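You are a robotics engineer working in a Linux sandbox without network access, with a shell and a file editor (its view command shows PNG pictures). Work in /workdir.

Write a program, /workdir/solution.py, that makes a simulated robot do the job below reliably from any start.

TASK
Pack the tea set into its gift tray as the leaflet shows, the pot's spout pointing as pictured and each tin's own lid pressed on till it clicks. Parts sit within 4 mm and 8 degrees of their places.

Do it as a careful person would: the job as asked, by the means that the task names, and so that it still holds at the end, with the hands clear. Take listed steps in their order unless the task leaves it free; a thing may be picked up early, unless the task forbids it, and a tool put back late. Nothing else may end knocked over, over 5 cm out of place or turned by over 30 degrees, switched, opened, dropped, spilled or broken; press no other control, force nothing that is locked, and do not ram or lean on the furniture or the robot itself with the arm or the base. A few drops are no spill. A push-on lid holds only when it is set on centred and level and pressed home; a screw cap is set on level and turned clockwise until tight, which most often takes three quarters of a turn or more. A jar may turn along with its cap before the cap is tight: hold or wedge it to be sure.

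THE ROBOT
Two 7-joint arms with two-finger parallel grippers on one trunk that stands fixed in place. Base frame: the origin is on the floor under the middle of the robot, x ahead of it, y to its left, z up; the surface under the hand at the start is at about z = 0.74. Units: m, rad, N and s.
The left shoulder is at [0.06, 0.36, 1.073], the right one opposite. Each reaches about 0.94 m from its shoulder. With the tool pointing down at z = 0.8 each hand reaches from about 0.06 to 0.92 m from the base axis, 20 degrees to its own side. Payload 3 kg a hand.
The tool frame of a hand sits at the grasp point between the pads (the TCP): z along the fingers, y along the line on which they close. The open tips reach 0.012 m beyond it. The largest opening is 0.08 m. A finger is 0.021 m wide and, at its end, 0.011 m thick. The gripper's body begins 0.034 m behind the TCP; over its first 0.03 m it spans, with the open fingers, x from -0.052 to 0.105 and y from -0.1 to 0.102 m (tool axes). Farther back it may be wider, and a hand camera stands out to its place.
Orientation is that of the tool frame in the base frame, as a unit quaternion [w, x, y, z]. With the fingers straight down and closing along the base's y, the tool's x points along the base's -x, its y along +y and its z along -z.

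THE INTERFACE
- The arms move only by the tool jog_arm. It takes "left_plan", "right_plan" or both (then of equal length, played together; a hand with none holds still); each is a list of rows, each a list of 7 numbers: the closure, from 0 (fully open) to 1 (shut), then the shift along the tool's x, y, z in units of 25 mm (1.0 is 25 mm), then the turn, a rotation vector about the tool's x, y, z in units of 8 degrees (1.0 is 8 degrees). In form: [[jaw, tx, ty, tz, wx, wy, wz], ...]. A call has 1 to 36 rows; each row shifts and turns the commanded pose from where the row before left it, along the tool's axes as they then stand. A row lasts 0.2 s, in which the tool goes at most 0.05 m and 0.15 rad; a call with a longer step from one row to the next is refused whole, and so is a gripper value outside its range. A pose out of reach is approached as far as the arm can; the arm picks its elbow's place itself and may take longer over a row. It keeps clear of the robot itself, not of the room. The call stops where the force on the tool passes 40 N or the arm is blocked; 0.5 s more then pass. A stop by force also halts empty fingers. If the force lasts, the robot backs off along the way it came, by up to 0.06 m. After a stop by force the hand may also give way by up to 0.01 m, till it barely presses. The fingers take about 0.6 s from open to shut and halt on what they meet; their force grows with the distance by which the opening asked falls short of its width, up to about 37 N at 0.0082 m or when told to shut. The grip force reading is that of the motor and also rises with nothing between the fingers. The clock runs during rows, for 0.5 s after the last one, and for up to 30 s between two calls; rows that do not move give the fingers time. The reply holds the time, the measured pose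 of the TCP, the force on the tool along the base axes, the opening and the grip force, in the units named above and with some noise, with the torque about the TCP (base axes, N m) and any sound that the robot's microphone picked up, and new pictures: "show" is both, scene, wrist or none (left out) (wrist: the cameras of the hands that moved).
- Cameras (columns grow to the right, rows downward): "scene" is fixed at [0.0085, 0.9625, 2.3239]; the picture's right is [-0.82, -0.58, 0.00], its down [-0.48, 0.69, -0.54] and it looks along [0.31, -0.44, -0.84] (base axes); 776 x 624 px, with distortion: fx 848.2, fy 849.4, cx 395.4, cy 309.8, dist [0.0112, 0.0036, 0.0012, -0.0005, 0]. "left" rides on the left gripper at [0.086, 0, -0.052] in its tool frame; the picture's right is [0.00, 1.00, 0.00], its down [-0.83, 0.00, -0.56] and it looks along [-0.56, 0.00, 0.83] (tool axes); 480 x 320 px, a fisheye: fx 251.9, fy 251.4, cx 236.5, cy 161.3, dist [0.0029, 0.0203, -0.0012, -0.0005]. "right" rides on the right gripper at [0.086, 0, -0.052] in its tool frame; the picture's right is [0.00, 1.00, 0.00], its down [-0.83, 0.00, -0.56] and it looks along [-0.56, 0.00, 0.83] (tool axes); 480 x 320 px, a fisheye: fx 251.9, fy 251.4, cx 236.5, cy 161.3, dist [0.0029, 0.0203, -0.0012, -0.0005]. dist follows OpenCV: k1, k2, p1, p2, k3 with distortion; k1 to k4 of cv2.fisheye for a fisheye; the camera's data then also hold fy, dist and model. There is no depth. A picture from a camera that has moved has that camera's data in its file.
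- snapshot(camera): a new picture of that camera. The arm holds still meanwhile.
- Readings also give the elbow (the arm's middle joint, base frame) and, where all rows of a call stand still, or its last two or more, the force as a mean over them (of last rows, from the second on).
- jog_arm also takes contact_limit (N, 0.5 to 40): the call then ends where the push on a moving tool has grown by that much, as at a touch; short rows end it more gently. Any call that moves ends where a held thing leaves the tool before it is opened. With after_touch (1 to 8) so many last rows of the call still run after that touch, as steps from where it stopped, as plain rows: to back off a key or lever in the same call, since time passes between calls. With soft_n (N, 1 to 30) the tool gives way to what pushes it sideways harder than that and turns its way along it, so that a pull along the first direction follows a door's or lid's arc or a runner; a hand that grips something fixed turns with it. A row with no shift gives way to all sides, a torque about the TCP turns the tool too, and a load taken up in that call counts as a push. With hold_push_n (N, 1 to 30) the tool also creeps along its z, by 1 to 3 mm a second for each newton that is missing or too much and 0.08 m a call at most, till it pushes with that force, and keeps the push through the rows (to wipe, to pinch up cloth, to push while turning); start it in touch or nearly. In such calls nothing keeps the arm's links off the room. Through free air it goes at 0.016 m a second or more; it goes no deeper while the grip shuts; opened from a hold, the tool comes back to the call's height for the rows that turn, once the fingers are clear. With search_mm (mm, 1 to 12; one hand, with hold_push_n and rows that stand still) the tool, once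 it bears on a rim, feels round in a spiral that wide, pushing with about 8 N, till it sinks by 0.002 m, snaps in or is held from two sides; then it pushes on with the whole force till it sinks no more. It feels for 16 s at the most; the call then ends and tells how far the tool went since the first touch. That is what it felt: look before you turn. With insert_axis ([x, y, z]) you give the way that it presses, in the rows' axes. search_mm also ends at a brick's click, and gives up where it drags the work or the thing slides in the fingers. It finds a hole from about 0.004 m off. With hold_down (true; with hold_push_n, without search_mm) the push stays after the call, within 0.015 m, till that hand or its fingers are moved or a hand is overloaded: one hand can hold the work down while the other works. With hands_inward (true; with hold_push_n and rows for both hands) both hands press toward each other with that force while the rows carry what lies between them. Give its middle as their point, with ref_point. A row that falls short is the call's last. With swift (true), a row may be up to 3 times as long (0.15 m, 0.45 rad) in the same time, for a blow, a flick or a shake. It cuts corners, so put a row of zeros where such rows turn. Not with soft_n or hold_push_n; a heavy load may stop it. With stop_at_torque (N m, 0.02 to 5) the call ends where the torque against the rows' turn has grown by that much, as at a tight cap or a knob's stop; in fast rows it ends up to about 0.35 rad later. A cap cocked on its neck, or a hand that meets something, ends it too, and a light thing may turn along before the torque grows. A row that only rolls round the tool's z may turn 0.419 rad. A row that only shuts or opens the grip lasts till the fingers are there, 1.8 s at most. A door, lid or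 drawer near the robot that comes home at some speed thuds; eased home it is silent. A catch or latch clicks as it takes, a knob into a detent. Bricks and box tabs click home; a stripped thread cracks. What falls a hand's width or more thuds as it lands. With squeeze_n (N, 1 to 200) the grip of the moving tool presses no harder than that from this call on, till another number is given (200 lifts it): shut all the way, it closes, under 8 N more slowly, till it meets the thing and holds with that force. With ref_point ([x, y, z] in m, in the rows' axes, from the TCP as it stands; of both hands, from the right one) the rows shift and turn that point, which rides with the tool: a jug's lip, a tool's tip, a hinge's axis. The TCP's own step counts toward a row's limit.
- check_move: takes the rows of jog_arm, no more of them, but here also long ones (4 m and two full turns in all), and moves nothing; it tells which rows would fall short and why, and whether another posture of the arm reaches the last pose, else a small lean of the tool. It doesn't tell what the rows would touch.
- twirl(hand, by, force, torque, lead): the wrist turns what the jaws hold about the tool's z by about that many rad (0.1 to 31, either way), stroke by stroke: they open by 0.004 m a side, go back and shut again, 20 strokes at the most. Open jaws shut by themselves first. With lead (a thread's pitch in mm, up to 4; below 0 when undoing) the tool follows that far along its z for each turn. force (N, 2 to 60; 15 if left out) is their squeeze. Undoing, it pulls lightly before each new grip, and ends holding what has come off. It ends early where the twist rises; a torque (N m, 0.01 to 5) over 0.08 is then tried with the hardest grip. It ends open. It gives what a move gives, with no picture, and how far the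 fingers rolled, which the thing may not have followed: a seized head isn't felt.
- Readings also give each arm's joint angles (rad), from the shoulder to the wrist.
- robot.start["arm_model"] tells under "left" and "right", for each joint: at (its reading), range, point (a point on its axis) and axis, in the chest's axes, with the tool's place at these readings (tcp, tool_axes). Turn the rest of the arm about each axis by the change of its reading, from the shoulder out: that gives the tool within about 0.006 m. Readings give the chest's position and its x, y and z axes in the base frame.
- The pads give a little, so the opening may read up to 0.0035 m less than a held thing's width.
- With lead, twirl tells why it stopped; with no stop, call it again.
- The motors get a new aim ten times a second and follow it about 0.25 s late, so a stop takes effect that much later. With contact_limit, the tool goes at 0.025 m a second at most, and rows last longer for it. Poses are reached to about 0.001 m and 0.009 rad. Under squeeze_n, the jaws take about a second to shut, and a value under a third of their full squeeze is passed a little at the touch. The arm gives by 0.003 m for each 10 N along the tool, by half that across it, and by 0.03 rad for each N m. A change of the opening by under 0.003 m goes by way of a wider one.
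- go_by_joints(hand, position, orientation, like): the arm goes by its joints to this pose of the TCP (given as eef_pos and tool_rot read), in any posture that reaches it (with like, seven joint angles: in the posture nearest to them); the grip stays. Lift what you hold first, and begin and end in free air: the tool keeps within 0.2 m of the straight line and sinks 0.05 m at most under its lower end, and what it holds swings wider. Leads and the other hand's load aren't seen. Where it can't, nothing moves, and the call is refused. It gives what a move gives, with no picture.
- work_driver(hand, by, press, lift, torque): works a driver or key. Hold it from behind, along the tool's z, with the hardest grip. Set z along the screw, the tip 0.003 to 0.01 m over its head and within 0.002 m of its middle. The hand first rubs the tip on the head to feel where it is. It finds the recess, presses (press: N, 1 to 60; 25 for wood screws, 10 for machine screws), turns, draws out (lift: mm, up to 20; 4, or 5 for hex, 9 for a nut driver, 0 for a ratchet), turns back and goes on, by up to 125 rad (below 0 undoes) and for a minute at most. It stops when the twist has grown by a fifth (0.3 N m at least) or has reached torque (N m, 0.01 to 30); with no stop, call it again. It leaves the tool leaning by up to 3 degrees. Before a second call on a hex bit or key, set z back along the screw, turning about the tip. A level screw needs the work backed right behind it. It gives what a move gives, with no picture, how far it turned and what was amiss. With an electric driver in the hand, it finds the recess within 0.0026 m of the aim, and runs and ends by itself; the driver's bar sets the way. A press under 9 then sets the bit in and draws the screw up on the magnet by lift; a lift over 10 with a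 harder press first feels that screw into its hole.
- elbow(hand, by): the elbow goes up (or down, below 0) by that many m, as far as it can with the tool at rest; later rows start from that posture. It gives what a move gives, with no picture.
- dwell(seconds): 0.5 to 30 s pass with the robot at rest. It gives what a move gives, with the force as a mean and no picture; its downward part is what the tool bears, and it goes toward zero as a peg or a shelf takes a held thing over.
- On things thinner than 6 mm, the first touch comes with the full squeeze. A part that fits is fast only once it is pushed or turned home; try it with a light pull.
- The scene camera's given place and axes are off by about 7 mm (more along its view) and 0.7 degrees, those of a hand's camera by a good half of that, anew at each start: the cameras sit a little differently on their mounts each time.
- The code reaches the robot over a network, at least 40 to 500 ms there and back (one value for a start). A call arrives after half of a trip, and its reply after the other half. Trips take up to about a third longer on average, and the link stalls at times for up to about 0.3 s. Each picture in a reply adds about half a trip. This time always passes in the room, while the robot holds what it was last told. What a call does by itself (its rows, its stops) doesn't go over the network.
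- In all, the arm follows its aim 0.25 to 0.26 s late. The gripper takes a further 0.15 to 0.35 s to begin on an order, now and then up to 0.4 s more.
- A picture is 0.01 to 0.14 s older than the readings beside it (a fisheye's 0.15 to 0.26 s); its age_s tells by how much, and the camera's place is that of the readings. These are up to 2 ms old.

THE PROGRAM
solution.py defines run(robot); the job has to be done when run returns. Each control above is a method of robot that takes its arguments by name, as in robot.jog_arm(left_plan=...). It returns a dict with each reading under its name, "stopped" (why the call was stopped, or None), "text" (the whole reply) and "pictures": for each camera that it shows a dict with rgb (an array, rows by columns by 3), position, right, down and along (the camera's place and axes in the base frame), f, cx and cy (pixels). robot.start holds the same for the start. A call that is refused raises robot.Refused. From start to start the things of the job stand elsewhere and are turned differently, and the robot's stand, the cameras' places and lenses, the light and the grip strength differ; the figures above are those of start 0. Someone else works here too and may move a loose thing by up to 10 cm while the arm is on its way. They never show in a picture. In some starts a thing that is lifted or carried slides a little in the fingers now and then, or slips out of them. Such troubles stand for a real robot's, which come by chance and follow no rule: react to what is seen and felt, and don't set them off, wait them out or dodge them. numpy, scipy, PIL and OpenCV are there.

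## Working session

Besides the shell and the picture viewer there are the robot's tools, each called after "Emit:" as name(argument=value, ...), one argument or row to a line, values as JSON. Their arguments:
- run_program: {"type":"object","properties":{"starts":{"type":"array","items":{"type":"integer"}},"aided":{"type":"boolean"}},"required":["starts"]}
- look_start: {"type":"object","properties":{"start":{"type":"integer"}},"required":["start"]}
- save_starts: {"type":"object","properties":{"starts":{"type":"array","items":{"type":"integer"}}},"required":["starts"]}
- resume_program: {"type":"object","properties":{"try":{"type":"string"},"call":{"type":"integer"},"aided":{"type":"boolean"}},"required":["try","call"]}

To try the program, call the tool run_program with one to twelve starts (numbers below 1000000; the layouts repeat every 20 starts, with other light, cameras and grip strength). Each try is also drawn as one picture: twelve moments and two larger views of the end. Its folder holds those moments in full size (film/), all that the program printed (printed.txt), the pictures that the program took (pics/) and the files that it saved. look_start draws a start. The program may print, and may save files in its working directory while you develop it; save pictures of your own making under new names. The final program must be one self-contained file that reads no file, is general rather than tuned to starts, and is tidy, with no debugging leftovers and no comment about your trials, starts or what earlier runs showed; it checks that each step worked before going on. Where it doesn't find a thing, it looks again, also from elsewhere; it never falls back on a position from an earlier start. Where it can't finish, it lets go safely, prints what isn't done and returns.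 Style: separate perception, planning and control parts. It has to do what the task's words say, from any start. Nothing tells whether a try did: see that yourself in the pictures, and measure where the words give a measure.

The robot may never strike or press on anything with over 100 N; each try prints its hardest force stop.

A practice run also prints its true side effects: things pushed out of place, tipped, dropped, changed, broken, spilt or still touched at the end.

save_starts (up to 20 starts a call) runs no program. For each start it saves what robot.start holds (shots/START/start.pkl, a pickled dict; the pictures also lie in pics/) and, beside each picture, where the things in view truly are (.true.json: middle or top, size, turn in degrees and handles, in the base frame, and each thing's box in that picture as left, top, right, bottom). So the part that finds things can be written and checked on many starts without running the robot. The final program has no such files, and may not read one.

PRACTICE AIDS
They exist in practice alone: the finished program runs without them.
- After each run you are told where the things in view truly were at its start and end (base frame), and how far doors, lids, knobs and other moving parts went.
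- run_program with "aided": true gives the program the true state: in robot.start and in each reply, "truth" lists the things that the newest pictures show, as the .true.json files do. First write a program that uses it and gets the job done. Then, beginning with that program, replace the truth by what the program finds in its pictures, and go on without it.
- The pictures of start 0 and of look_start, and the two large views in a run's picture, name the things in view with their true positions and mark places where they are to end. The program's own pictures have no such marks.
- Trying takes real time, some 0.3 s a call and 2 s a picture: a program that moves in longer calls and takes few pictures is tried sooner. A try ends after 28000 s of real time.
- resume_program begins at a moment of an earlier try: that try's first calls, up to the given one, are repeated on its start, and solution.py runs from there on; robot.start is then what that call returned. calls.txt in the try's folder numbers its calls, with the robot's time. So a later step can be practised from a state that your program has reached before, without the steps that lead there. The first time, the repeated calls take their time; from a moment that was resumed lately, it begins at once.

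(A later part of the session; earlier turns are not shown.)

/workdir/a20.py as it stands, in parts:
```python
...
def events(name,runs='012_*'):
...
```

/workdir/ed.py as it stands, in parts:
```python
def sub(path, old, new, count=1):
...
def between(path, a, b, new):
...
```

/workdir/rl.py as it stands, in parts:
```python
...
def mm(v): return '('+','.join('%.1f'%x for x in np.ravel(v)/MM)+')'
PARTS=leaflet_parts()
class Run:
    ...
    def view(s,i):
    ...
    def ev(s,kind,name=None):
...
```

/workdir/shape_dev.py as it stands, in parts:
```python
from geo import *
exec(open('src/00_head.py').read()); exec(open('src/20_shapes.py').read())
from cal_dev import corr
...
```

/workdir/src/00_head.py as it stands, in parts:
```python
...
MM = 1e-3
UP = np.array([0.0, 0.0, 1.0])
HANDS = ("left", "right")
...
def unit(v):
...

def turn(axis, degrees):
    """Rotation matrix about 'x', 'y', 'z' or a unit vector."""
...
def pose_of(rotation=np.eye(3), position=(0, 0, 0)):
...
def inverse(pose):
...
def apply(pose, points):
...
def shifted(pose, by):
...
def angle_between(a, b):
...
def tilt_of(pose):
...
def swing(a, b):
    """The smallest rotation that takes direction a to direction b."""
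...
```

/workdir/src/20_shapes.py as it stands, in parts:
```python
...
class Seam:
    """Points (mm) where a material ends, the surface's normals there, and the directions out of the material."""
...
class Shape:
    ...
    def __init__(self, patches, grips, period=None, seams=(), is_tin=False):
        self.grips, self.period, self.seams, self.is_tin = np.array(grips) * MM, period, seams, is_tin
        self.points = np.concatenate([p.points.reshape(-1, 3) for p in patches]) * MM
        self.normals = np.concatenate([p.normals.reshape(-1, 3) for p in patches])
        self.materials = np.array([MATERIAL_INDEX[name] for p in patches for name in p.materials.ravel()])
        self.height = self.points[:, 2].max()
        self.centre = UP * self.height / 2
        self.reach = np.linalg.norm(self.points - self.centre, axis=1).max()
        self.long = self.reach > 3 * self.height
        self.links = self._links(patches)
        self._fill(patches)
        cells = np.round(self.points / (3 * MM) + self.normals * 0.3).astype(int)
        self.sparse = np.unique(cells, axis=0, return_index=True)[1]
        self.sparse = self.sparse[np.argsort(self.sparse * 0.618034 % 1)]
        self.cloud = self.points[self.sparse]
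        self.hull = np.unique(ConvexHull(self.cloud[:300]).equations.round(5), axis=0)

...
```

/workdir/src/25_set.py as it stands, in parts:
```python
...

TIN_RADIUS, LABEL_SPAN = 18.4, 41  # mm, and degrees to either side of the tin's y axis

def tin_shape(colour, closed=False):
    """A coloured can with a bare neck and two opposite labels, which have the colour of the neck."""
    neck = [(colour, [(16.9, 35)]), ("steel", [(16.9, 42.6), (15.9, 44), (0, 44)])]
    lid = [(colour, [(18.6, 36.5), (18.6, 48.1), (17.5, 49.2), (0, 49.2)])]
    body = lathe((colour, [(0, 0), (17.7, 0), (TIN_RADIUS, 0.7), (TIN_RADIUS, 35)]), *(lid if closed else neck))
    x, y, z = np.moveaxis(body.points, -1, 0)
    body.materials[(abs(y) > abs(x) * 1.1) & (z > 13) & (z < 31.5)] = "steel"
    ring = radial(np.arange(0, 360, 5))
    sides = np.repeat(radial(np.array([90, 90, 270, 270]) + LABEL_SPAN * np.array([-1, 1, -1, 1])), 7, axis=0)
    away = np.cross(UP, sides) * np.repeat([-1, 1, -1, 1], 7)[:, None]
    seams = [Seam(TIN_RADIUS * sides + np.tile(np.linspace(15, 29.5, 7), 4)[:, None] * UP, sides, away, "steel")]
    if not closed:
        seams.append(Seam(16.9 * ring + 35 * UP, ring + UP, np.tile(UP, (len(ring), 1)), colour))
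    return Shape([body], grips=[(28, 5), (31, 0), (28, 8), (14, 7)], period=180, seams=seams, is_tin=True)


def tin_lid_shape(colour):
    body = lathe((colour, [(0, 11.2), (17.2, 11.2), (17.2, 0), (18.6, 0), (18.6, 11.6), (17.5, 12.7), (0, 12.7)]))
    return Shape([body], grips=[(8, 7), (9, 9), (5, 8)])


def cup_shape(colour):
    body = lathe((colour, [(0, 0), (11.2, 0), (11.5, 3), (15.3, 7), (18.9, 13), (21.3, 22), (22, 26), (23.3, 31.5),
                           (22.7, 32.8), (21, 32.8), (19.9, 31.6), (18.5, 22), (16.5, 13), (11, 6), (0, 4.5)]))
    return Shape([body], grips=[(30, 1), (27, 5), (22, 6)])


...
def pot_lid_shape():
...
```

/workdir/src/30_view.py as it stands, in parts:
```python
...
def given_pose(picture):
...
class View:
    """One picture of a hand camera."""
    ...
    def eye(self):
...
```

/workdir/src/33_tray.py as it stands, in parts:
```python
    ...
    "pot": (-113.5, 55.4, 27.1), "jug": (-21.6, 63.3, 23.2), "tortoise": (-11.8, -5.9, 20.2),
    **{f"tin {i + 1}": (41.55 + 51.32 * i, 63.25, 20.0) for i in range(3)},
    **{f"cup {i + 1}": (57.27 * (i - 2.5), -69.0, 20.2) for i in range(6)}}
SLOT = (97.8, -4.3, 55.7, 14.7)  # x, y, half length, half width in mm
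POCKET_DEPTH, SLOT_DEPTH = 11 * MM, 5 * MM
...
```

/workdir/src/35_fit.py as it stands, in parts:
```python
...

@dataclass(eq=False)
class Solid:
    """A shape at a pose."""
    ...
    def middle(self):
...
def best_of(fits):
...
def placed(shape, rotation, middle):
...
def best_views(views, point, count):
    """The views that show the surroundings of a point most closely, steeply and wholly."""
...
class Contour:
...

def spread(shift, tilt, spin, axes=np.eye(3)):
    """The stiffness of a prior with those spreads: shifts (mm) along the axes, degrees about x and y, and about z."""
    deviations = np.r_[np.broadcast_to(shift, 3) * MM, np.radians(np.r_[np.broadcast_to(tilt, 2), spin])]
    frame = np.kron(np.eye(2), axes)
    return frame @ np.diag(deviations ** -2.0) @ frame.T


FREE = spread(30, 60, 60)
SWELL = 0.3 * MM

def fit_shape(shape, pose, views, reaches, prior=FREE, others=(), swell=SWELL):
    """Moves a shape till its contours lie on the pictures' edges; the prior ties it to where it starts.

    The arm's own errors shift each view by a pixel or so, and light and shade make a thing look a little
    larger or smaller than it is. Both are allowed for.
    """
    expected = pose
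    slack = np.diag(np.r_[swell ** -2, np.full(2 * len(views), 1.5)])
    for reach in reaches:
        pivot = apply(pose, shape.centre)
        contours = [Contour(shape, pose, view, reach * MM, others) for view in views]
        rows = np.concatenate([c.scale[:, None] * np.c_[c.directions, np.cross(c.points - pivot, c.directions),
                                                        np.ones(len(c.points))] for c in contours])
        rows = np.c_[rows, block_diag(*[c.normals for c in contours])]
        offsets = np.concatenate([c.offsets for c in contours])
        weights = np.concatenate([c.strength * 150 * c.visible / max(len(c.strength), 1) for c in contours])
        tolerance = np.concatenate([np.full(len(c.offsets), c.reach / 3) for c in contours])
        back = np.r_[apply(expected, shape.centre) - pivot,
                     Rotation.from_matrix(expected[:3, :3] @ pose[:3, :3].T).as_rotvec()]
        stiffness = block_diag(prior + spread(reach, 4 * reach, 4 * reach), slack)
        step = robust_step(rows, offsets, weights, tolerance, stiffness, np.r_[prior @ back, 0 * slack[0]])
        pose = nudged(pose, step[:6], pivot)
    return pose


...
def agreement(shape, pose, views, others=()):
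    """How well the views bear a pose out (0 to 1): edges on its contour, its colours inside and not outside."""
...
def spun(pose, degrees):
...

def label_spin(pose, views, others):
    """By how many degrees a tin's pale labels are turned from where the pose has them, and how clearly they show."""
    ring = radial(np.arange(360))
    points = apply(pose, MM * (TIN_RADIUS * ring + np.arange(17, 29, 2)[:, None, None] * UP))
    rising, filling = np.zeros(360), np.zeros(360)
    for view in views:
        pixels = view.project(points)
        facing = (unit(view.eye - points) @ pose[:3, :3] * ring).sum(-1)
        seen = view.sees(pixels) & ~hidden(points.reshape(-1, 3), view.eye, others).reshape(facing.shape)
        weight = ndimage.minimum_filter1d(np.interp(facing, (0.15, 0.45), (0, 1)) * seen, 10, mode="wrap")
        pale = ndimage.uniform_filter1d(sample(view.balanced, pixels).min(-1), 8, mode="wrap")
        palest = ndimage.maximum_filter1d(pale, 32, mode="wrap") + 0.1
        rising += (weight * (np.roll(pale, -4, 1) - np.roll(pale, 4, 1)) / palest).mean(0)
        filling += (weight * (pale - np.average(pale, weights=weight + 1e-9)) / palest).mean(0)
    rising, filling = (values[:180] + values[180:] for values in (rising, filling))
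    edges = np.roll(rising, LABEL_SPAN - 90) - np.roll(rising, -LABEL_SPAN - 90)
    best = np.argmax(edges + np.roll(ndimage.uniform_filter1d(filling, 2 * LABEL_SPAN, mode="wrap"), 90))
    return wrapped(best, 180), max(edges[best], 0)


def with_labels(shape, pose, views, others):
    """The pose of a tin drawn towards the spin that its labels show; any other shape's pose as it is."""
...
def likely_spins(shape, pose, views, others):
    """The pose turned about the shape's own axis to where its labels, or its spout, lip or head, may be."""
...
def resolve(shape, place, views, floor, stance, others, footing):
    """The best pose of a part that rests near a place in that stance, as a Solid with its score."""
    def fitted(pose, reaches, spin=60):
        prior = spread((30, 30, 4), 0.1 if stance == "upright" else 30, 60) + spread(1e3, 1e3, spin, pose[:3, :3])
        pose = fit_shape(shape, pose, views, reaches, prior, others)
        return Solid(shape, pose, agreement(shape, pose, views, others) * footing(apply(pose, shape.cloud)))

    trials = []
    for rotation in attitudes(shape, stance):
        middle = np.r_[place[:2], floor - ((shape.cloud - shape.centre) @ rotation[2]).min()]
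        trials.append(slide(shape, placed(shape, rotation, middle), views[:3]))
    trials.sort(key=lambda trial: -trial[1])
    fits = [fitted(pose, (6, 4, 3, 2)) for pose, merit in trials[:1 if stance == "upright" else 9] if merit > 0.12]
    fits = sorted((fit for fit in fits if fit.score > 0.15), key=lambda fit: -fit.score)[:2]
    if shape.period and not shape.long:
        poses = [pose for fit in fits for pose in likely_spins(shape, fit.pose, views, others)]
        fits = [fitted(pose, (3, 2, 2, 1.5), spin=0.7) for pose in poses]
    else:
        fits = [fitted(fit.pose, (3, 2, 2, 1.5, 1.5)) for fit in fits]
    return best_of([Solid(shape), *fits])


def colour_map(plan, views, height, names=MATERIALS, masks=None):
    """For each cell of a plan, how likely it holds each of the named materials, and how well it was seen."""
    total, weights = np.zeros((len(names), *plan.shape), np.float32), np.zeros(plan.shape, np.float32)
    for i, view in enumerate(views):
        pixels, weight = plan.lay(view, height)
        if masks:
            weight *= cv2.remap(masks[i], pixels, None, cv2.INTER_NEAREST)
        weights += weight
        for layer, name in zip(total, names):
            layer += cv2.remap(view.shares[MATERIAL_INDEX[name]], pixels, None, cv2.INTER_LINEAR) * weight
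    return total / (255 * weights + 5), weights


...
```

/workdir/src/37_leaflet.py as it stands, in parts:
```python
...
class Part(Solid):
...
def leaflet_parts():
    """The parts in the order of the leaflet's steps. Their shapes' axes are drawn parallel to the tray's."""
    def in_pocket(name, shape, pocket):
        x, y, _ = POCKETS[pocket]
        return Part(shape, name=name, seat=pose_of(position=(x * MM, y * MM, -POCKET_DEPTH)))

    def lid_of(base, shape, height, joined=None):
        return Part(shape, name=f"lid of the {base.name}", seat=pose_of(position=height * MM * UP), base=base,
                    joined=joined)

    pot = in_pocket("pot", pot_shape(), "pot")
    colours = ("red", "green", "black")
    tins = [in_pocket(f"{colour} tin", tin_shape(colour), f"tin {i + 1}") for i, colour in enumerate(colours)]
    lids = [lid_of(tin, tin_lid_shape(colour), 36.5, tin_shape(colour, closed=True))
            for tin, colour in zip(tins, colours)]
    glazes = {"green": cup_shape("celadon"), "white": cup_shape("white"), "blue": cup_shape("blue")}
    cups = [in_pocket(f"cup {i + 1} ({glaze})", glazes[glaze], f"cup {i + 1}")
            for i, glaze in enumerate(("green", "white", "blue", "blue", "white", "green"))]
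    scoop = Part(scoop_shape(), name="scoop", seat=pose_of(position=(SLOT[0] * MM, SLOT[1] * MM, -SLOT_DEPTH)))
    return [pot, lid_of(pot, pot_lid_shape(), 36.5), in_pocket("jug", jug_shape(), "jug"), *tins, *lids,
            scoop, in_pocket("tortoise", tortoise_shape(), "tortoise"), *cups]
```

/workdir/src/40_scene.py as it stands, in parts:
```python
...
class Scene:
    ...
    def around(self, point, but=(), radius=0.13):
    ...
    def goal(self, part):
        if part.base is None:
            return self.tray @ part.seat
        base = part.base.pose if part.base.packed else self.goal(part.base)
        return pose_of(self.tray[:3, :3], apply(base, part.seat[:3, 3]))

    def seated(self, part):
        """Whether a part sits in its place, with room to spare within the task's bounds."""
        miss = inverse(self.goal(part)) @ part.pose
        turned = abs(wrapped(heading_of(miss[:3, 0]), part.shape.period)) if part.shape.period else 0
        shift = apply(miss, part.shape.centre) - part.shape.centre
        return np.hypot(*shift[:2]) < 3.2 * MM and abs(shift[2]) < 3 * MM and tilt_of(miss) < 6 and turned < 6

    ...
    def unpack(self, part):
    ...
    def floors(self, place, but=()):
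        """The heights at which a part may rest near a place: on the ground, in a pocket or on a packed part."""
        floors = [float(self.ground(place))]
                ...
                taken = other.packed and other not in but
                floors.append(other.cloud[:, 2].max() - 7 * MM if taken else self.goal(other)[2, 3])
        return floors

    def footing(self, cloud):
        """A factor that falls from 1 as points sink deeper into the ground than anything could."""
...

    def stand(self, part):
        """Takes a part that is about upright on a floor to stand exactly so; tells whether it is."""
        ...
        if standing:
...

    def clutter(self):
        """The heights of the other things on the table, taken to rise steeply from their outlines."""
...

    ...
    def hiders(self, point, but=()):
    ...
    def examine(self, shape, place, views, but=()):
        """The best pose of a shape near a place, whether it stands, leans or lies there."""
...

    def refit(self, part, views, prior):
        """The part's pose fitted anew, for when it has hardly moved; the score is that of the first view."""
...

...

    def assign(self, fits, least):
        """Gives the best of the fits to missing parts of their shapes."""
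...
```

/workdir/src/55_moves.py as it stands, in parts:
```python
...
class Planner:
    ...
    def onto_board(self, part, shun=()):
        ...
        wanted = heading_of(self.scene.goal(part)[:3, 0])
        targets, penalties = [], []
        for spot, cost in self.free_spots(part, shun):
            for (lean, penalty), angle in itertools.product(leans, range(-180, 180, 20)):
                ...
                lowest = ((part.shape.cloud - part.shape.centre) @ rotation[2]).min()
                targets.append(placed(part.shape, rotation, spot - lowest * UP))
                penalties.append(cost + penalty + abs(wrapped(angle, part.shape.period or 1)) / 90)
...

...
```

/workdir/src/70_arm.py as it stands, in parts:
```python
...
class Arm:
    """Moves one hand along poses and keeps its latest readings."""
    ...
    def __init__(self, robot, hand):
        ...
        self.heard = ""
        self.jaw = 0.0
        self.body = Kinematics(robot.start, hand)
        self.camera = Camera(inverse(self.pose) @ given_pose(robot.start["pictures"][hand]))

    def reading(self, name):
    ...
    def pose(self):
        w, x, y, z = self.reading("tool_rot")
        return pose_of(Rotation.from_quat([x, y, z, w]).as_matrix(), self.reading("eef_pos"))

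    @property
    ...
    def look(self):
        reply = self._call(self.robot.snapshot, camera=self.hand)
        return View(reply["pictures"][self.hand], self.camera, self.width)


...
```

```bash
cd /workdir; grep -n -A28 "advance blackT" runs/012_start112/dev.txt | cut -c1-170 | head -50; grep -n -A24 "advance redT" runs/012_start110/dev.txt | cut -c1-170 | head -40
```

```text
94:1140 == advance blackT
95-1162    review blackT v64 0.62 moved (-0.2,0.1,0.3) tilt 90 err(0.4,-1.1,-0.3) tilt 90/90 yaw -1
96-1164    move blackT right final from [ 0.66 -0.35] pitch -30>60 head -174>-64 w 36.7 gaps (7.0,7.0)
97-1179    refit blackT v66 0.28 moved (-0.0,0.0,0.3) tilt 89 err(0.4,-1.1,0.1) tilt 89/90 yaw 2
98-1179    SETBACK Setback the black tin is no longer where it was
99:1183 == advance blackT
100-1187    elbow right 0.10>0.00 [-0.5  1.   0.8  1.4 -0.6  1.5 -2.9] [ 0.   0.8 -0.   1.5 -0.   1.4 -3.2]
101-1207    review blackT v67 0.62 moved (0.3,-0.1,-0.3) tilt 91 err(0.7,-1.2,-0.6) tilt 91/90 yaw -1
102-1208    move blackT right final from [ 0.66 -0.35] pitch -31>60 head -174>-65 w 36.6 gaps (7.0,7.0)
103-1212    elbow right 0.10>0.06 [ 0.7  0.6 -0.7  2.   0.6  0.7  0.4] [ 0.4  0.5 -0.4  2.   0.3  0.6  0.6]
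104-1230    refit blackT v69 0.26 moved (-0.1,0.1,0.3) tilt 88 err(0.6,-1.1,-0.3) tilt 88/90 yaw 6
105-1230    SETBACK Setback the black tin is no longer where it was
106:1234 == advance blackT
107-1257    review blackT v70 0.59 moved (-0.2,0.0,0.0) tilt 90 err(0.5,-1.1,-0.5) tilt 90/90 yaw -1
108-1258    move blackT right final from [ 0.66 -0.35] pitch -30>60 head -174>-65 w 36.6 gaps (7.0,7.0)
109-1279    refit blackT v72 0.24 moved (0.5,0.2,-0.4) tilt 84 err(1.0,-0.9,-0.9) tilt 84/90 yaw 13
110-1279    SETBACK Setback the black tin is no longer where it was
111:1283 == advance blackT
112-1302    review blackT v73 0.61 moved (0.0,-0.1,0.2) tilt 91 err(0.5,-1.2,-0.4) tilt 91/90 yaw -1
113-1303    move blackT right final from [ 0.66 -0.35] pitch -31>60 head -174>-64 w 36.7 gaps (7.0,7.0)
114-1315    refit blackT v75 0.28 moved (-0.2,0.2,0.5) tilt 89 err(0.3,-1.0,0.1) tilt 89/90 yaw 2
115-1315    SETBACK Setback the black tin is no longer where it was
116:1318 == advance blackT
117-1339    review blackT v76 0.61 moved (0.1,0.2,-0.0) tilt 90 err(0.6,-1.0,-0.4) tilt 90/90 yaw -0
118-1341    move blackT right final from [ 0.66 -0.35] pitch -30>60 head -174>-64 w 36.7 gaps (7.0,7.0)
119-1357    refit blackT v78 0.24 moved (0.5,0.0,-0.2) tilt 83 err(1.1,-1.0,-0.6) tilt 83/90 yaw 14
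120-1357    SETBACK Setback the black tin is no longer where it was
121:1361 == advance blackT
122-1384    review blackT v79 0.59 moved (-0.2,-0.3,0.1) tilt 90 err(0.4,-1.3,-0.3) tilt 90/90 yaw -1
123-1385    move blackT right final from [ 0.66 -0.35] pitch -30>60 head -174>-64 w 36.7 gaps (7.0,7.0)
124-1403    refit blackT v81 0.26 moved (-0.0,0.1,0.4) tilt 89 err(0.4,-1.2,0.1) tilt 89/90 yaw 5
125-1403    SETBACK Setback the black tin is no longer where it was
126:1407 == advance blackT
127-1429    review blackT v82 0.59 moved (0.1,0.3,0.0) tilt 90 err(0.5,-1.0,-0.2) tilt 90/90 yaw 0
128-1430    move blackT right final from [ 0.66 -0.35] pitch -30>60 head -173>-64 w 36.7 gaps (7.0,7.0)
129-1447    refit blackT v84 0.27 moved (-0.1,-0.1,0.2) tilt 89 err(0.4,-1.1,-0.0) tilt 89/90 yaw 4
130-1447    SETBACK Setback the black tin is no longer where it was
131:1450 == advance blackT
132-1470    review blackT v85 0.59 moved (0.1,-0.2,-0.1) tilt 91 err(0.6,-1.2,-0.3) tilt 91/90 yaw -1
133-1471    move blackT right final from [ 0.66 -0.35] pitch -31>60 head -174>-65 w 36.6 gaps (7.0,7.0)
134-1489    refit blackT v87 0.29 moved (-0.2,0.1,0.4) tilt 89 err(0.4,-1.1,0.1) tilt 89/90 yaw 2
135-1489    SETBACK Setback the black tin is no longer where it was
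136:1493 == advance blackT
137-1515    review blackT v88 0.62 moved (-0.1,-0.0,0.0) tilt 91 err(0.5,-1.2,-0.3) tilt 91/90 yaw -1
138-1516    move blackT right final from [ 0.66 -0.35] pitch -31>60 head -173>-64 w 36.7 gaps (7.0,7.0)
139-1534    refit blackT v90 0.27 moved (-0.1,0.0,0.5) tilt 89 err(0.3,-1.2,0.2) tilt 89/90 yaw 3
140-1534    SETBACK Setback the black tin is no longer where it was
141:1537 == advance blackT
142-1556    review blackT v91 0.62 moved (-0.1,0.0,0.1) tilt 90 err(0.4,-1.2,-0.2) tilt 90/90 yaw -1
143-1557    move blackT right final from [ 0.66 -0.35] pitch -32>60 head -168>-54 w 36.8 gaps (7.0,7.0)
60: 896 == advance redT
61- 928    review redT v51 0.71 moved (-0.0,-0.0,-0.2) tilt 21 err(-0.1,-0.6,0.5) tilt 21/21 yaw -0
62- 929    move redT right final from [ 0.79 -0.2 ] pitch -11>10 head 179>-147 w 36.8 gaps (7.0,5.0)
63- 942    refit redT v53 0.48 moved (0.1,-0.2,0.3) tilt 21 err(0.0,-0.8,0.8) tilt 21/21 yaw -0
64- 946    feel touched False miss (-0.3,0.3,0.7) F [-0.2, -0.3, -0.3]
65- 948    grip w 37.0 f 14.4
66- 961    held redT v54 0.54 moved (0.8,1.5,-3.7) tilt 1 err(0.0,-0.3,1.5) tilt 1/0 yaw -0
67- 962    track v54 True (-2.0,-0.5,-0.1) yaw -90.1
68- 968    feel touched True miss (0.1,-0.3,21.7) F [-0.2, -0.2, -0.3]
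69- 973    held redT v55 0.59 moved (0.6,0.3,-0.5) tilt 1 err(0.4,-0.5,1.0) tilt 1/1 yaw -1
70- 973    track v55 True (0.1,-0.0,0.0) yaw -90.2
71- 982    feel touched True miss (1.3,1.0,20.7) F [0.6, 0.6, 0.1]
72- 988    held redT v56 0.65 moved (-0.1,-0.0,-0.1) tilt 0 err(1.4,-0.3,1.5) tilt 0/1 yaw -1
73- 988    track v56 True (0.1,-0.0,0.1) yaw -90.2
74- 994    feel touched True miss (-0.3,0.1,20.9) F [0.4, 0.3, -0.1]
75-1000    held redT v57 0.54 moved (0.2,0.0,0.1) tilt 0 err(0.9,-0.0,0.9) tilt 0/1 yaw -1
76-1000    track v57 True (0.2,-0.1,-0.1) yaw -90.1
77-1007    feel touched True miss (1.0,0.8,20.0) F [1.4, 0.9, -1.3]
78-1012    held redT v58 0.61 moved (-0.1,-0.0,-0.0) tilt 1 err(1.3,0.1,0.7) tilt 1/2 yaw -1
79-1012    track v58 True (-0.3,0.0,-0.1) yaw -90.2
80-1018    feel touched True miss (-0.0,1.2,21.2) F [0.3, -0.6, 1.1]
81-1021    SETBACK Setback the red tin does not go down into its place
82-1025 == set_aside
83-1031    elbow right 0.14>0.04 [ 0.1  1.1  0.9  1.4 -1.1  0.9 -2.5] [ 0.6  0.8  0.2  1.5 -0.3  0.7 -2.8]
84-1043    held redT v59 0.78 moved (-0.4,-0.3,-0.3) tilt 1 err(0.8,-0.9,0.7) tilt 1/1 yaw -0
--
86:1057 == advance redT
87-1092    review redT v60 0.70 moved (1.2,-2.1,-0.8) tilt 0 err(1.4,0.0,1.1) tilt 0/0 yaw 1
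88-1094    move redT left final from [0.72 0.09] pitch 0>0 head 52>50 w 36.8 gaps (7.0,7.0)
89-1106    refit redT v62 0.77 moved (0.0,0.1,0.0) tilt 0 err(1.4,0.1,0.6) tilt 0/0 yaw -0
90-1110    feel touched False miss (-1.2,-0.9,-0.9) F [-0.5, -1.0, -0.7]
91-1113    grip w 36.9 f 13.9
92-1124    held redT v63 0.61 moved (-0.2,-0.3,-0.0) tilt 1 err(0.2,-0.4,-0.4) tilt 1/0 yaw -0
93-1124    track v63 True (1.8,0.9,-0.0) yaw -89.4
94-1130    feel touched True miss (0.2,0.2,18.9) F [-0.4, 0.1, -0.3]
95-1137    held redT v64 0.66 moved (0.1,-0.0,-0.1) tilt 1 err(0.3,0.1,0.5) tilt 1/1 yaw 0
96-1137    track v64 True (-0.3,-0.1,0.1) yaw -89.3
97-1146    feel touched True miss (-0.8,1.1,8.0) F [0.6, 0.3, 0.0]
98-1153    track v65 True (0.2,-0.1,-0.0) yaw -89.3
99-1153    refit redT v65 0.53 moved (0.5,-0.7,0.6) tilt 0 err(1.1,-0.3,1.2) tilt 0/0 yaw -0
```

```bash
cd /workdir; cat > a29.py <<'E'
from rl import *
r=Run('012_start110'); J=r.L['joints']
for vi in (54,55,63):
    v=r.view(vi); V=r.L['views'][vi]; print(vi,mm((v.tool-V['pose'])[:3,3]),np.degrees(Rotation.from_matrix(v.tool[:3,:3].T@V['pose'][:3,:3]).as_rotvec()))
    k=next(k for k,e in enumerate(r.events) if e['kind']=='held' and e['views'][0]==vi); e=r.events[k]; tray=r.events[k+1]['tray']
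    p=PARTS[3]; goal=tray@p.seat; held=inverse(v.tool)@e['pose']; 
    aim=min([spun(goal,a)@inverse(held) for a in(0,180)],key=lambda t:np.linalg.norm((t-v.tool)[:3,:3]))
    i=max(i for i,j in enumerate(J) if j[2]==V['hand'] and np.allclose(j[3],V['pose'],atol=1e-6))
    for j in J[i:i+6]: print('   ',mm((j[3]-aim)[:3,3]),np.degrees(Rotation.from_matrix(j[3][:3,:3]@aim[:3,:3].T).as_rotvec()),mm(((j[3]@held)-goal)[:3,3]))
E
python a29.py
```

```text
54 (-0.5,-1.7,-0.3) [ 0.34 -0.04 -0.01]
    (0.2,0.9,22.1) [-0.82  0.35 -0.34] (-0.0,0.4,22.1)
    (0.2,0.7,14.4) [-0.1   0.18  0.21] (0.1,0.7,14.4)
    (0.4,0.8,15.5) [ 0.19 -0.19 -0.37] (0.5,0.9,15.5)
    (0.1,-0.5,15.4) [-0.1   0.18  0.21] (-0.0,-0.5,15.4)
    (0.1,-0.3,13.7) [-0.1   0.18  0.21] (-0.0,-0.3,13.7)
    (0.0,-0.8,22.7) [-0.1   0.18  0.21] (-0.1,-0.8,22.7)
55 (-0.5,-1.7,0.1) [ 0.36 -0.02 -0.03]
    (1.0,-0.3,22.2) [-0.15  1.34  0.16] (0.1,-0.4,22.1)
    (-0.6,1.0,14.7) [ 0.14 -0.01  0.14] (-0.6,1.1,14.7)
    (0.3,-0.6,14.3) [ 0.19  0.02 -0.44] (0.3,-0.5,14.3)
    (-0.3,0.2,15.5) [-0.26 -0.25  0.09] (-0.2,0.0,15.5)
    (1.3,1.0,12.7) [-0.26 -0.25  0.09] (1.4,0.8,12.7)
    (-0.4,-0.1,22.7) [ 0.14 -0.01  0.14] (-0.4,-0.0,22.7)
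63 (0.4,-0.4,-0.2) [ 0.07 -0.12 -0.02]
    (-0.9,-1.1,24.2) [-0.79 -0.4  -0.66] (-0.7,-1.6,24.2)
    (-0.5,0.1,15.4) [ 0.15  0.3  -0.14] (-0.7,0.2,15.4)
    (0.2,0.2,10.9) [ 0.15  0.3  -0.14] (0.0,0.3,10.9)
    (0.3,0.4,23.9) [-0.08 -0.57 -0.15] (0.6,0.3,23.9)
    (0.3,0.4,23.9) [-0.08 -0.57 -0.15] (0.6,0.3,23.9)
    (-0.5,-0.1,15.6) [0.05 0.24 0.37] (-0.6,-0.1,15.6)
```

```bash
cd /workdir; cat > a30.py <<'E'
from rl import *
for d in sorted(glob.glob('runs/012_*')):
    r=Run(d[5:])
    for h in HANDS:
        M=[inverse(V['pose'])@given_pose(V['pic']) for V in r.L['views'] if V['hand']==h]
        D=np.array([np.r_[(m@inverse(r.cams[h].mount))[:3,3]/MM,np.degrees(Rotation.from_matrix((m@inverse(r.cams[h].mount))[:3,:3]).as_rotvec())] for m in M])
        print(d[-3:],h[0],len(D),'mean',D.mean(0),'std',D.std(0),'mount',mm(r.cams[h].mount[:3,3]),mm(np.mean(M,0)[:3,3]))
print({k:v for k,v in r.L['views'][0]['pic'].items() if k!='rgb'})
print(r.L['start']['left_eef_pos'],r.L['start']['left_tool_rot'])
E
python a30.py
```

```text
101 l 149 mean [-0.12 -0.3  -0.02 -0.03  0.03  0.07] std [0.31 0.32 0.21 0.09 0.08 0.06] mount (86.4,0.4,-51.7) (86.3,0.2,-51.8)
101 r 87 mean [ 0.35  0.22 -0.1   0.01  0.06  0.05] std [0.35 0.36 0.19 0.07 0.1  0.05] mount (86.4,-0.4,-51.4) (86.7,-0.1,-51.6)
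102 l 89 mean [ 0.23 -0.21 -0.1  -0.01  0.05  0.  ] std [0.29 0.21 0.17 0.1  0.07 0.05] mount (86.4,0.4,-51.5) (86.6,0.2,-51.7)
102 r 71 mean [ 0.58  0.15  0.02  0.06  0.08 -0.02] std [0.51 0.35 0.21 0.09 0.08 0.04] mount (86.0,-0.5,-51.5) (86.5,-0.3,-51.6)
109 l 230 mean [-0.46  0.13  0.23 -0.    0.02  0.02] std [0.31 0.25 0.18 0.05 0.05 0.04] mount (86.9,-0.5,-51.8) (86.4,-0.3,-51.6)
109 r 330 mean [ 0.19 -0.03 -0.23  0.   -0.01  0.01] std [0.41 0.39 0.17 0.05 0.05 0.05] mount (85.9,0.4,-51.3) (86.1,0.4,-51.5)
110 l 95 mean [ 0.58  0.03 -0.09 -0.08  0.03 -0.01] std [0.48 0.36 0.24 0.13 0.11 0.06] mount (85.7,0.3,-51.4) (86.3,0.2,-51.5)
110 r 82 mean [-0.13  0.79 -0.01 -0.09  0.08  0.  ] std [0.56 0.65 0.29 0.1  0.14 0.05] mount (86.9,-0.8,-51.2) (86.7,-0.1,-51.3)
112 l 114 mean [ 0.07 -0.31 -0.05 -0.   -0.03  0.02] std [0.3  0.34 0.17 0.06 0.06 0.05] mount (86.5,0.4,-51.6) (86.6,0.1,-51.6)
112 r 84 mean [ 0.29  0.35 -0.17 -0.03 -0.02  0.04] std [0.49 0.44 0.24 0.06 0.06 0.05] mount (86.1,-0.6,-51.4) (86.4,-0.2,-51.5)
113 l 121 mean [-0.41 -0.22  0.21  0.03  0.01  0.05] std [0.22 0.3  0.16 0.05 0.05 0.05] mount (87.0,0.1,-51.9) (86.6,-0.0,-51.7)
113 r 85 mean [ 0.42  0.13  0.16  0.    0.   -0.05] std [0.42 0.3  0.22 0.07 0.05 0.05] mount (85.7,-0.3,-51.8) (86.1,-0.3,-51.6)
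114 l 98 mean [-0.12  0.45 -0.01  0.04 -0.03  0.04] std [0.3  0.32 0.15 0.06 0.05 0.06] mount (86.2,-0.6,-51.7) (86.1,-0.1,-51.7)
114 r 79 mean [-0.42 -0.15 -0.09  0.01 -0.03  0.03] std [0.48 0.37 0.17 0.05 0.04 0.04] mount (86.7,0.4,-51.4) (86.3,0.3,-51.5)
115 l 90 mean [-0.27 -0.22  0.13 -0.    0.01  0.  ] std [0.3  0.45 0.18 0.05 0.05 0.05] mount (87.0,0.1,-51.6) (86.7,-0.1,-51.5)
115 r 81 mean [ 0.36  0.05 -0.05  0.02  0.04 -0.03] std [0.45 0.61 0.26 0.07 0.06 0.05] mount (85.7,-0.3,-51.3) (86.0,-0.3,-51.4)
116 l 102 mean [-0.37  0.03 -0.1  -0.04 -0.03  0.02] std [0.33 0.37 0.18 0.06 0.05 0.06] mount (86.5,-0.1,-51.6) (86.2,-0.1,-51.7)
116 r 99 mean [-0.53 -0.22 -0.18 -0.03  0.03 -0.06] std [0.37 0.34 0.19 0.06 0.05 0.05] mount (86.8,0.6,-51.3) (86.2,0.2,-51.5)
117 l 292 mean [-0.47  0.31 -0.05 -0.02  0.01 -0.01] std [0.32 0.29 0.2  0.08 0.06 0.05] mount (86.9,-0.6,-51.6) (86.4,-0.3,-51.7)
117 r 258 mean [-0.14 -0.41  0.1   0.    0.04 -0.  ] std [0.28 0.34 0.22 0.06 0.08 0.05] mount (86.3,0.8,-51.6) (86.1,0.4,-51.6)
118 l 115 mean [ 0.02  0.13 -0.3  -0.01  0.02  0.05] std [0.27 0.33 0.16 0.05 0.04 0.04] mount (86.2,-0.2,-51.4) (86.2,-0.0,-51.7)
118 r 75 mean [-0.32  0.09 -0.12 -0.    0.02  0.06] std [0.35 0.29 0.18 0.05 0.05 0.05] mount (86.9,0.1,-51.4) (86.6,0.3,-51.6)
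119 l 100 mean [-0.38 -0.3   0.14  0.05  0.01  0.  ] std [0.28 0.34 0.19 0.06 0.07 0.05] mount (87.0,0.3,-51.8) (86.6,0.1,-51.7)
119 r 64 mean [ 0.4   0.2  -0.06  0.04 -0.03  0.02] std [0.36 0.29 0.17 0.07 0.06 0.05] mount (86.0,-0.6,-51.6) (86.4,-0.3,-51.6)
{'position': array([0.36, 0.25, 1.16]), 'right': array([ 0.,  1., -0.]), 'down': array([ 0.94, -0.  ,  0.33]), 'along': array([ 0.33, -0.  , -0.94]), 'f': 251.9, 'cx': 236.5, 'cy': 161.3, 'fy': 251.4, 'dist': array([ 0.  ,  0.02, -0.  , -0.  ]), 'model': 'fisheye', 'age_s': 0.193}
[0.4626, 0.3603, 1.0169] [0.0, 0.0, 1.0, 0.0]
```

```bash
cd /workdir; cat > a31.py <<'E'
from rl import *
import multiprocessing as mp
def work(d):
    r=Run(d[5:]); out=[]
    for e in r.ev('track'):
        if len(e['views'])!=1 or not e['ok']: continue
        V=r.L['views'][e['views'][0]]; cam=r.cams[V['hand']]
        G=given_pose(V['pic']); B=V['pose']@cam.mount
        tB=B@inverse(G)@e['tray']
        P=np.array([*V['pose'][:2,3],.77]); loc=apply(inverse(e['tray']),P)
        out.append((V['hand'],e['tray'],(apply(tB,loc)-P)[:2]/MM,loc))
    return out
sA,sB=[],[]
for d in sorted(glob.glob('runs/012_*')):
    o=work(d)
    for h in HANDS:
        R=[x for x in o if x[0]==h]
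        if len(R)<8: continue
        T=R[0][1]; A=np.array([(apply(x[1],x[3])-apply(T,x[3]))[:2]/MM for x in R]); D=np.array([x[2] for x in R])
        A-=A.mean(0); D-=D.mean(0); k=-(A*D).sum()/(D*D).sum()
        print(d[-3:],h[0],len(R),'given',A.std(0),'reading',(A+D).std(0),'D',D.std(0),'k %.2f'%k); sA.append(A); sB.append(D)
A,D=np.concatenate(sA),np.concatenate(sB); print(A.std(0),(A+D).std(0),-(A*D).sum()/(D*D).sum())
E
python a31.py
```

```text
101 l 20 given [1.39 1.  ] reading [1.25 1.16] D [0.28 0.34] k 0.55
101 r 24 given [0.65 1.57] reading [0.78 1.67] D [0.31 0.32] k -0.73
102 l 23 given [1.   1.16] reading [0.99 1.3 ] D [0.34 0.31] k -0.29
102 r 14 given [0.71 1.02] reading [1.24 1.09] D [0.62 0.33] k -0.72
109 l 34 given [0.72 1.64] reading [0.91 1.78] D [0.45 0.5 ] k -0.37
109 r 46 given [0.43 0.71] reading [0.78 0.86] D [0.43 0.51] k -0.24
110 l 28 given [1.21 1.25] reading [1.5  1.57] D [0.46 0.69] k -0.73
110 r 22 given [0.77 0.42] reading [0.74 1.  ] D [0.9  0.73] k 0.22
112 l 32 given [0.79 1.25] reading [0.85 1.27] D [0.38 0.3 ] k 0.18
112 r 11 given [0.38 1.39] reading [0.49 1.59] D [0.48 0.59] k -0.09
113 l 28 given [0.86 1.08] reading [0.88 1.06] D [0.49 0.27] k 0.50
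113 r 18 given [0.32 0.51] reading [0.44 0.52] D [0.2  0.59] k 0.38
114 l 23 given [0.76 1.13] reading [0.73 1.23] D [0.15 0.22] k -0.82
114 r 25 given [0.47 1.18] reading [0.62 1.2 ] D [0.45 0.3 ] k 0.14
115 l 20 given [1.06 1.36] reading [0.78 1.06] D [0.41 0.43] k 2.24
115 r 21 given [0.74 1.06] reading [0.72 1.52] D [0.35 0.69] k -0.45
116 l 32 given [0.71 1.3 ] reading [0.74 1.28] D [0.18 0.17] k 0.60
116 r 27 given [0.49 1.16] reading [0.33 1.15] D [0.37 0.24] k 0.92
117 l 49 given [0.72 1.19] reading [0.78 1.28] D [0.41 0.41] k 0.01
118 l 26 given [0.85 1.38] reading [0.94 1.4 ] D [0.21 0.31] k -0.23
118 r 16 given [0.39 1.28] reading [0.4  1.47] D [0.15 0.33] k -1.58
119 l 25 given [0.88 1.29] reading [0.61 1.25] D [0.41 0.37] k 1.37
119 r 13 given [0.28 0.52] reading [0.45 0.6 ] D [0.29 0.27] k -0.18
[0.77 1.18] [0.84 1.27] 0.01802001300175046
```

```bash
cd /workdir
cat > e1.py <<'E'
from ed import *
# ---- models
sub('src/25_set.py','''    neck = [(colour, [(16.9, 35)]), ("steel", [(16.9, 42.6), (15.9, 44), (0, 44)])]
    lid = [(colour, [(18.6, 36.5), (18.6, 48.1), (17.5, 49.2), (0, 49.2)])]
''','''    neck = [(colour, [(NECK_RADIUS, 35.2)]), ("steel", [(NECK_RADIUS, 43), (16.2, 44), (0, 44)])]
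    lid = [(colour, [(TIN_RADIUS, 36), (18.6, 49), (17.6, 49.9), (0, 50)])]
''')
sub('src/25_set.py','TIN_RADIUS, LABEL_SPAN = 18.4, 41  # mm, and degrees to either side of the tin\'s y axis','''TIN_RADIUS, NECK_RADIUS = 18.4, 16.8  # mm
LABEL_SPAN = 41  # degrees to either side of the tin's y axis''')
sub('src/25_set.py','Seam(16.9 * ring + 35 * UP','Seam(NECK_RADIUS * ring + 35.2 * UP')
sub('src/25_set.py','[(0, 11.2), (17.2, 11.2), (17.2, 0), (18.6, 0), (18.6, 11.6), (17.5, 12.7), (0, 12.7)]','[(0, 12.5), (17.2, 12.5), (17.2, 0), (18.4, 0), (18.6, 13), (17.6, 13.9), (0, 14)]')
sub('src/25_set.py','''[(0, 0), (11.2, 0), (11.5, 3), (15.3, 7), (18.9, 13), (21.3, 22), (22, 26), (23.3, 31.5),
                           (22.7, 32.8), (21, 32.8), (19.9, 31.6), (18.5, 22), (16.5, 13), (11, 6), (0, 4.5)]''','''[(0, 0), (11.2, 0), (12.3, 3), (15.3, 7), (18.9, 13), (20.9, 22), (21.7, 26), (23.1, 31),
                           (23.1, 32.3), (20.7, 32.9), (19.9, 31.3), (18, 22), (16.5, 13), (11, 6), (0, 4.5)]''')
sub('src/37_leaflet.py','''    def lid_of(base, shape, height, joined=None):
        return Part(shape, name=f"lid of the {base.name}", seat=pose_of(position=height * MM * UP), base=base,
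                    joined=joined)
''','''    def lid_of(base, shape, joined=None):
        return Part(shape, name=f"lid of the {base.name}", seat=pose_of(position=LID_SEAT * UP), base=base,
                    joined=joined)
''')
sub('src/37_leaflet.py','''lid_of(tin, tin_lid_shape(colour), 36.5, tin_shape(colour, closed=True))
            for tin, colour in zip(tins, colours)]''','lid_of(tin, tin_lid_shape(colour), tin_shape(colour, closed=True)) for tin, colour in zip(tins, colours)]')
sub('src/37_leaflet.py','lid_of(pot, pot_lid_shape(), 36.5)','lid_of(pot, pot_lid_shape())')
sub('src/37_leaflet.py','@dataclass(eq=False)\nclass Part','LID_SEAT = 36 * MM  # the height of a lid\'s foot over that of its pot or tin\n\n\n@dataclass(eq=False)\nclass Part')
sub('src/33_tray.py','63.25, 20.0','63.0, 20.0'); sub('src/33_tray.py','(97.8, -4.3,','(97.8, -4.6,')
sub('src/20_shapes.py','''        self.long = self.reach > 3 * self.height
''','''        self.long = self.reach > 3 * self.height
        self.shows_spin = period is not None and not is_tin  # in its contour
''')
# ---- fitting
between('src/35_fit.py','def spread(','def fit_shape','''def spread(shifts, turns, shift_axes=np.eye(3), turn_axes=np.eye(3)):
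    """The stiffness of a prior with those spreads: shifts (mm) along some axes and turns (degrees) about others."""
    return block_diag(shift_axes * np.multiply(shifts, MM) ** -2 @ shift_axes.T,
                      turn_axes * np.radians(turns) ** -2 @ turn_axes.T)


def leeway(shape, pose, shifts, tilts, axes=np.eye(3)):
    """The prior for a part that may have shifted along the axes and tilted, and spun if its contour can show it."""
    own = swing(axes[:, 2], np.copysign(1, axes[:, 2] @ pose[:3, 2]) * pose[:3, 2]) @ axes
    return spread(shifts, np.r_[np.broadcast_to(tilts, 2), 7 if shape.shows_spin else 0.7], axes, own)


''')
sub('src/35_fit.py','def fit_shape(shape, pose, views, reaches, prior=FREE, others=(), swell=SWELL):','def fit_shape(shape, pose, views, reaches, prior, others):')
sub('src/35_fit.py','np.r_[swell ** -2,','np.r_[(0.15 * MM) ** -2,')
sub('src/35_fit.py','spread(reach, 4 * reach, 4 * reach)','spread(reach, 4 * reach)')
between('src/35_fit.py','    def fitted(pose, reaches, spin=60):','    trials = []','''    def fitted(pose, reaches, prior):
        pose = fit_shape(shape, pose, views, reaches, prior, others)
        credit = footing(apply(pose, shape.cloud)) * np.interp(tilt_of(pose), (140, 170), (1, 0.75))
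        return Solid(shape, pose, credit * agreement(shape, pose, views, others))

    shifts, tilt = (30, 30, 4), 0.1 if stance == "upright" else 30
''')
between('src/35_fit.py','    fits = [fitted(pose, (6, 4, 3, 2))','def colour_map','''    starts = [pose for pose, merit in trials[:1 if stance == "upright" else 9] if merit > 0.12]
    fits = [fitted(pose, (6, 4, 3, 2), spread(shifts, (tilt, tilt, 60))) for pose in starts]
    poses = [fit.pose for fit in sorted(fits, key=lambda fit: -fit.score)[:2] if fit.score > 0.15]
    if shape.period and not shape.long:
        poses = [spin for pose in poses for spin in likely_spins(shape, pose, views, others)]
    fits = [fitted(pose, (3, 2, 2, 1.5, 1.5), leeway(shape, pose, shifts, tilt)) for pose in poses]
    return best_of([Solid(shape), *fits])


''')
sub('src/35_fit.py','''def label_spin(''','''def flipped(shape, pose):
    return placed(shape, pose[:3, :3] @ turn("x", 180), apply(pose, shape.centre))


def label_spin(''')
# ---- scene
S='src/40_scene.py'
between(S,'        base = part.base.pose if part.base.packed','    def seated','''        goal = self.goal(part.base) @ part.seat
        return shifted(goal, (part.base.middle - goal[:3, 3]) * (1, 1, 0)) if part.base.packed else goal

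''')
sub(S,'< 3.2 * MM and','< 3.6 * MM and')
sub(S,'.max() - 7 * MM if taken','.max() - 6.5 * MM if taken')
between(S,'    def stand(self, part):','    def clutter','''    def squared(self, part):
        """The pose in which a part would stand squarely on the nearest floor, or None if it is far from that."""
        floor = min(self.floors(part.middle, but=[part]), key=lambda floor: abs(floor - part.pose[2, 3]))
        if tilt_of(part.pose) < 10 and abs(floor - part.pose[2, 3]) < 5 * MM:
            return pose_of(swing(part.pose[:3, 2], UP) @ part.pose[:3, :3], (*part.middle[:2], floor))
        return None

''')
between(S,'    def refit(self, part','    def assign','''    def refit(self, part, pose, views, prior):
        """A part fitted anew, from a pose that is nearly right."""
        others = self.hiders(part.middle, but=[part])
        pose = fit_shape(part.shape, pose, views, (4, 3, 2, 1.5, 1.5), prior, others)
        pose = with_labels(part.shape, pose, views, others)
        return Solid(part.shape, pose, agreement(part.shape, pose, views, others))

    def refit_standing(self, part, views, shift):
        """The same on the premise that it stands squarely, within about that shift (mm) of its known place."""
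        pose = self.squared(part)
        if pose is None:
            return Solid(part.shape)
        return self.refit(part, pose, views, leeway(part.shape, pose, (shift, shift, 0.1), 0.1))

    def remeasure(self, part, views):
        """A part that has hardly moved, taken to stand squarely unless it clearly fits better otherwise."""
        square = self.refit_standing(part, views, 5)
        loose = self.refit(part, part.pose, views, leeway(part.shape, part.pose, 5, 6))
        return loose if square.pose is None or loose.score > square.score + 0.05 else square

    def review(self, part, views, thorough):
        """Updates a part's pose from close views, or forgets it if they show that it has gone."""
        views = best_views(views, part.middle, 3)
        if len(views) < 2 and not thorough:
            return
        fit = self.remeasure(part, views)
        if thorough or fit.score < self.LIKELY:
            fresh = self.examine(part.shape, part.middle, views, but=[part])
            swung = 0 if fresh.pose is None else angle_between(fresh.pose[:3, 2], fit.pose[:3, 2])
            if part.clicks and swung > 135:  # a tin's lid looks much the same from either side
                fresh.pose = flipped(part.shape, fresh.pose)
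            if fresh.score > fit.score + 0.08 * (swung > 6):
                fit = fresh
        part.pose, part.score = fit.pose if fit.score > 0.8 * self.LIKELY else None, fit.score
        if part.packed and (part.pose is None or not self.seated(part)):
            self.unpack(part)

    def shows(self, view, part):
        """How well one view bears a part's pose out."""
        return agreement(part.shape, part.pose, [view], self.hiders(part.middle, but=[part]))

    def fit_held(self, part, view):
        """The pose of a part in the fingers, where it may have slid down or swung since it was gripped."""
        fits, others = [], self.around(part.middle, but=[part])
        closing = view.tool[:3, 1]
        level = unit(np.cross(closing, UP))
        for reaches, shifts, tilts, axes, trust in (
                ((3, 2, 1.5, 1.5), (1.6, 2, 0.7), (0.7, 1.5), view.tool[:3, :3], 1.0),
                ((8, 6, 4, 3, 2, 1.5), (1.6, 2, 6), (2, 15), np.c_[level, closing, np.cross(level, closing)], 0.85)):
            prior = leeway(part.shape, part.pose, shifts, tilts, axes)
            pose = fit_shape(part.shape, part.pose, [view], reaches, prior, others)
            fits.append(Solid(part.shape, pose, trust * agreement(part.shape, pose, [view], others)))
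        best = best_of(fits)
        best.pose = with_labels(part.shape, best.pose, [view], others)
        return best

''')
# ---- planner
sub('src/55_moves.py','''                targets.append(placed(part.shape, rotation, spot - lowest * UP))''','''                targets.append(placed(part.shape, rotation, spot + (spare - lowest) * UP))''')
sub('src/55_moves.py','''        targets, penalties = [], []
''','''        spare = 4 * MM if self.carried else 0  # the fingers may reach past a part that has slid in them
        targets, penalties = [], []
''')
# ---- arm
A='src/70_arm.py'
sub(A,'''        self.jaw = 0.0
''','''        self.jaw = 0.0
        self.bias = np.eye(4)  # from the tool's pose as read to its pose as the latest picture has it
''')
sub(A,'self.reading("eef_pos"))\n','self.reading("eef_pos")) @ self.bias\n')
sub(A,'''        return View(reply["pictures"][self.hand], self.camera, self.width)''','''        view = View(reply["pictures"][self.hand], self.camera, self.width)
        self.bias = self.bias @ inverse(self.pose) @ view.tool
        return view''')
E
python e1.py; ./build.sh; grep -n "spread(\|refit\|stand(" src/*.py | grep -v "def "
```

```text
2358 solution.py
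src/35_fit.py:91:    return spread(shifts, np.r_[np.broadcast_to(tilts, 2), 7 if shape.shows_spin else 0.7], axes, own)
src/35_fit.py:113:        stiffness = block_diag(prior + spread(reach, 4 * reach), slack)
src/35_fit.py:245:    fits = [fitted(pose, (6, 4, 3, 2), spread(shifts, (tilt, tilt, 60))) for pose in starts]
src/40_scene.py:209:        return self.refit(part, pose, views, leeway(part.shape, pose, (shift, shift, 0.1), 0.1))
src/40_scene.py:213:        square = self.refit_standing(part, views, 5)
src/40_scene.py:214:        loose = self.refit(part, part.pose, views, leeway(part.shape, part.pose, 5, 6))
src/85_job.py:100:        fit = self.scene.refit_at_rest(part, [arm.look(), *views], 5)
src/85_job.py:148:                fit = scene.refit_at_rest(part.base, [view], 2)
src/85_job.py:202:            fit = scene.refit(part, [view], spread((3, 3, 1), 1, 0.7))
```

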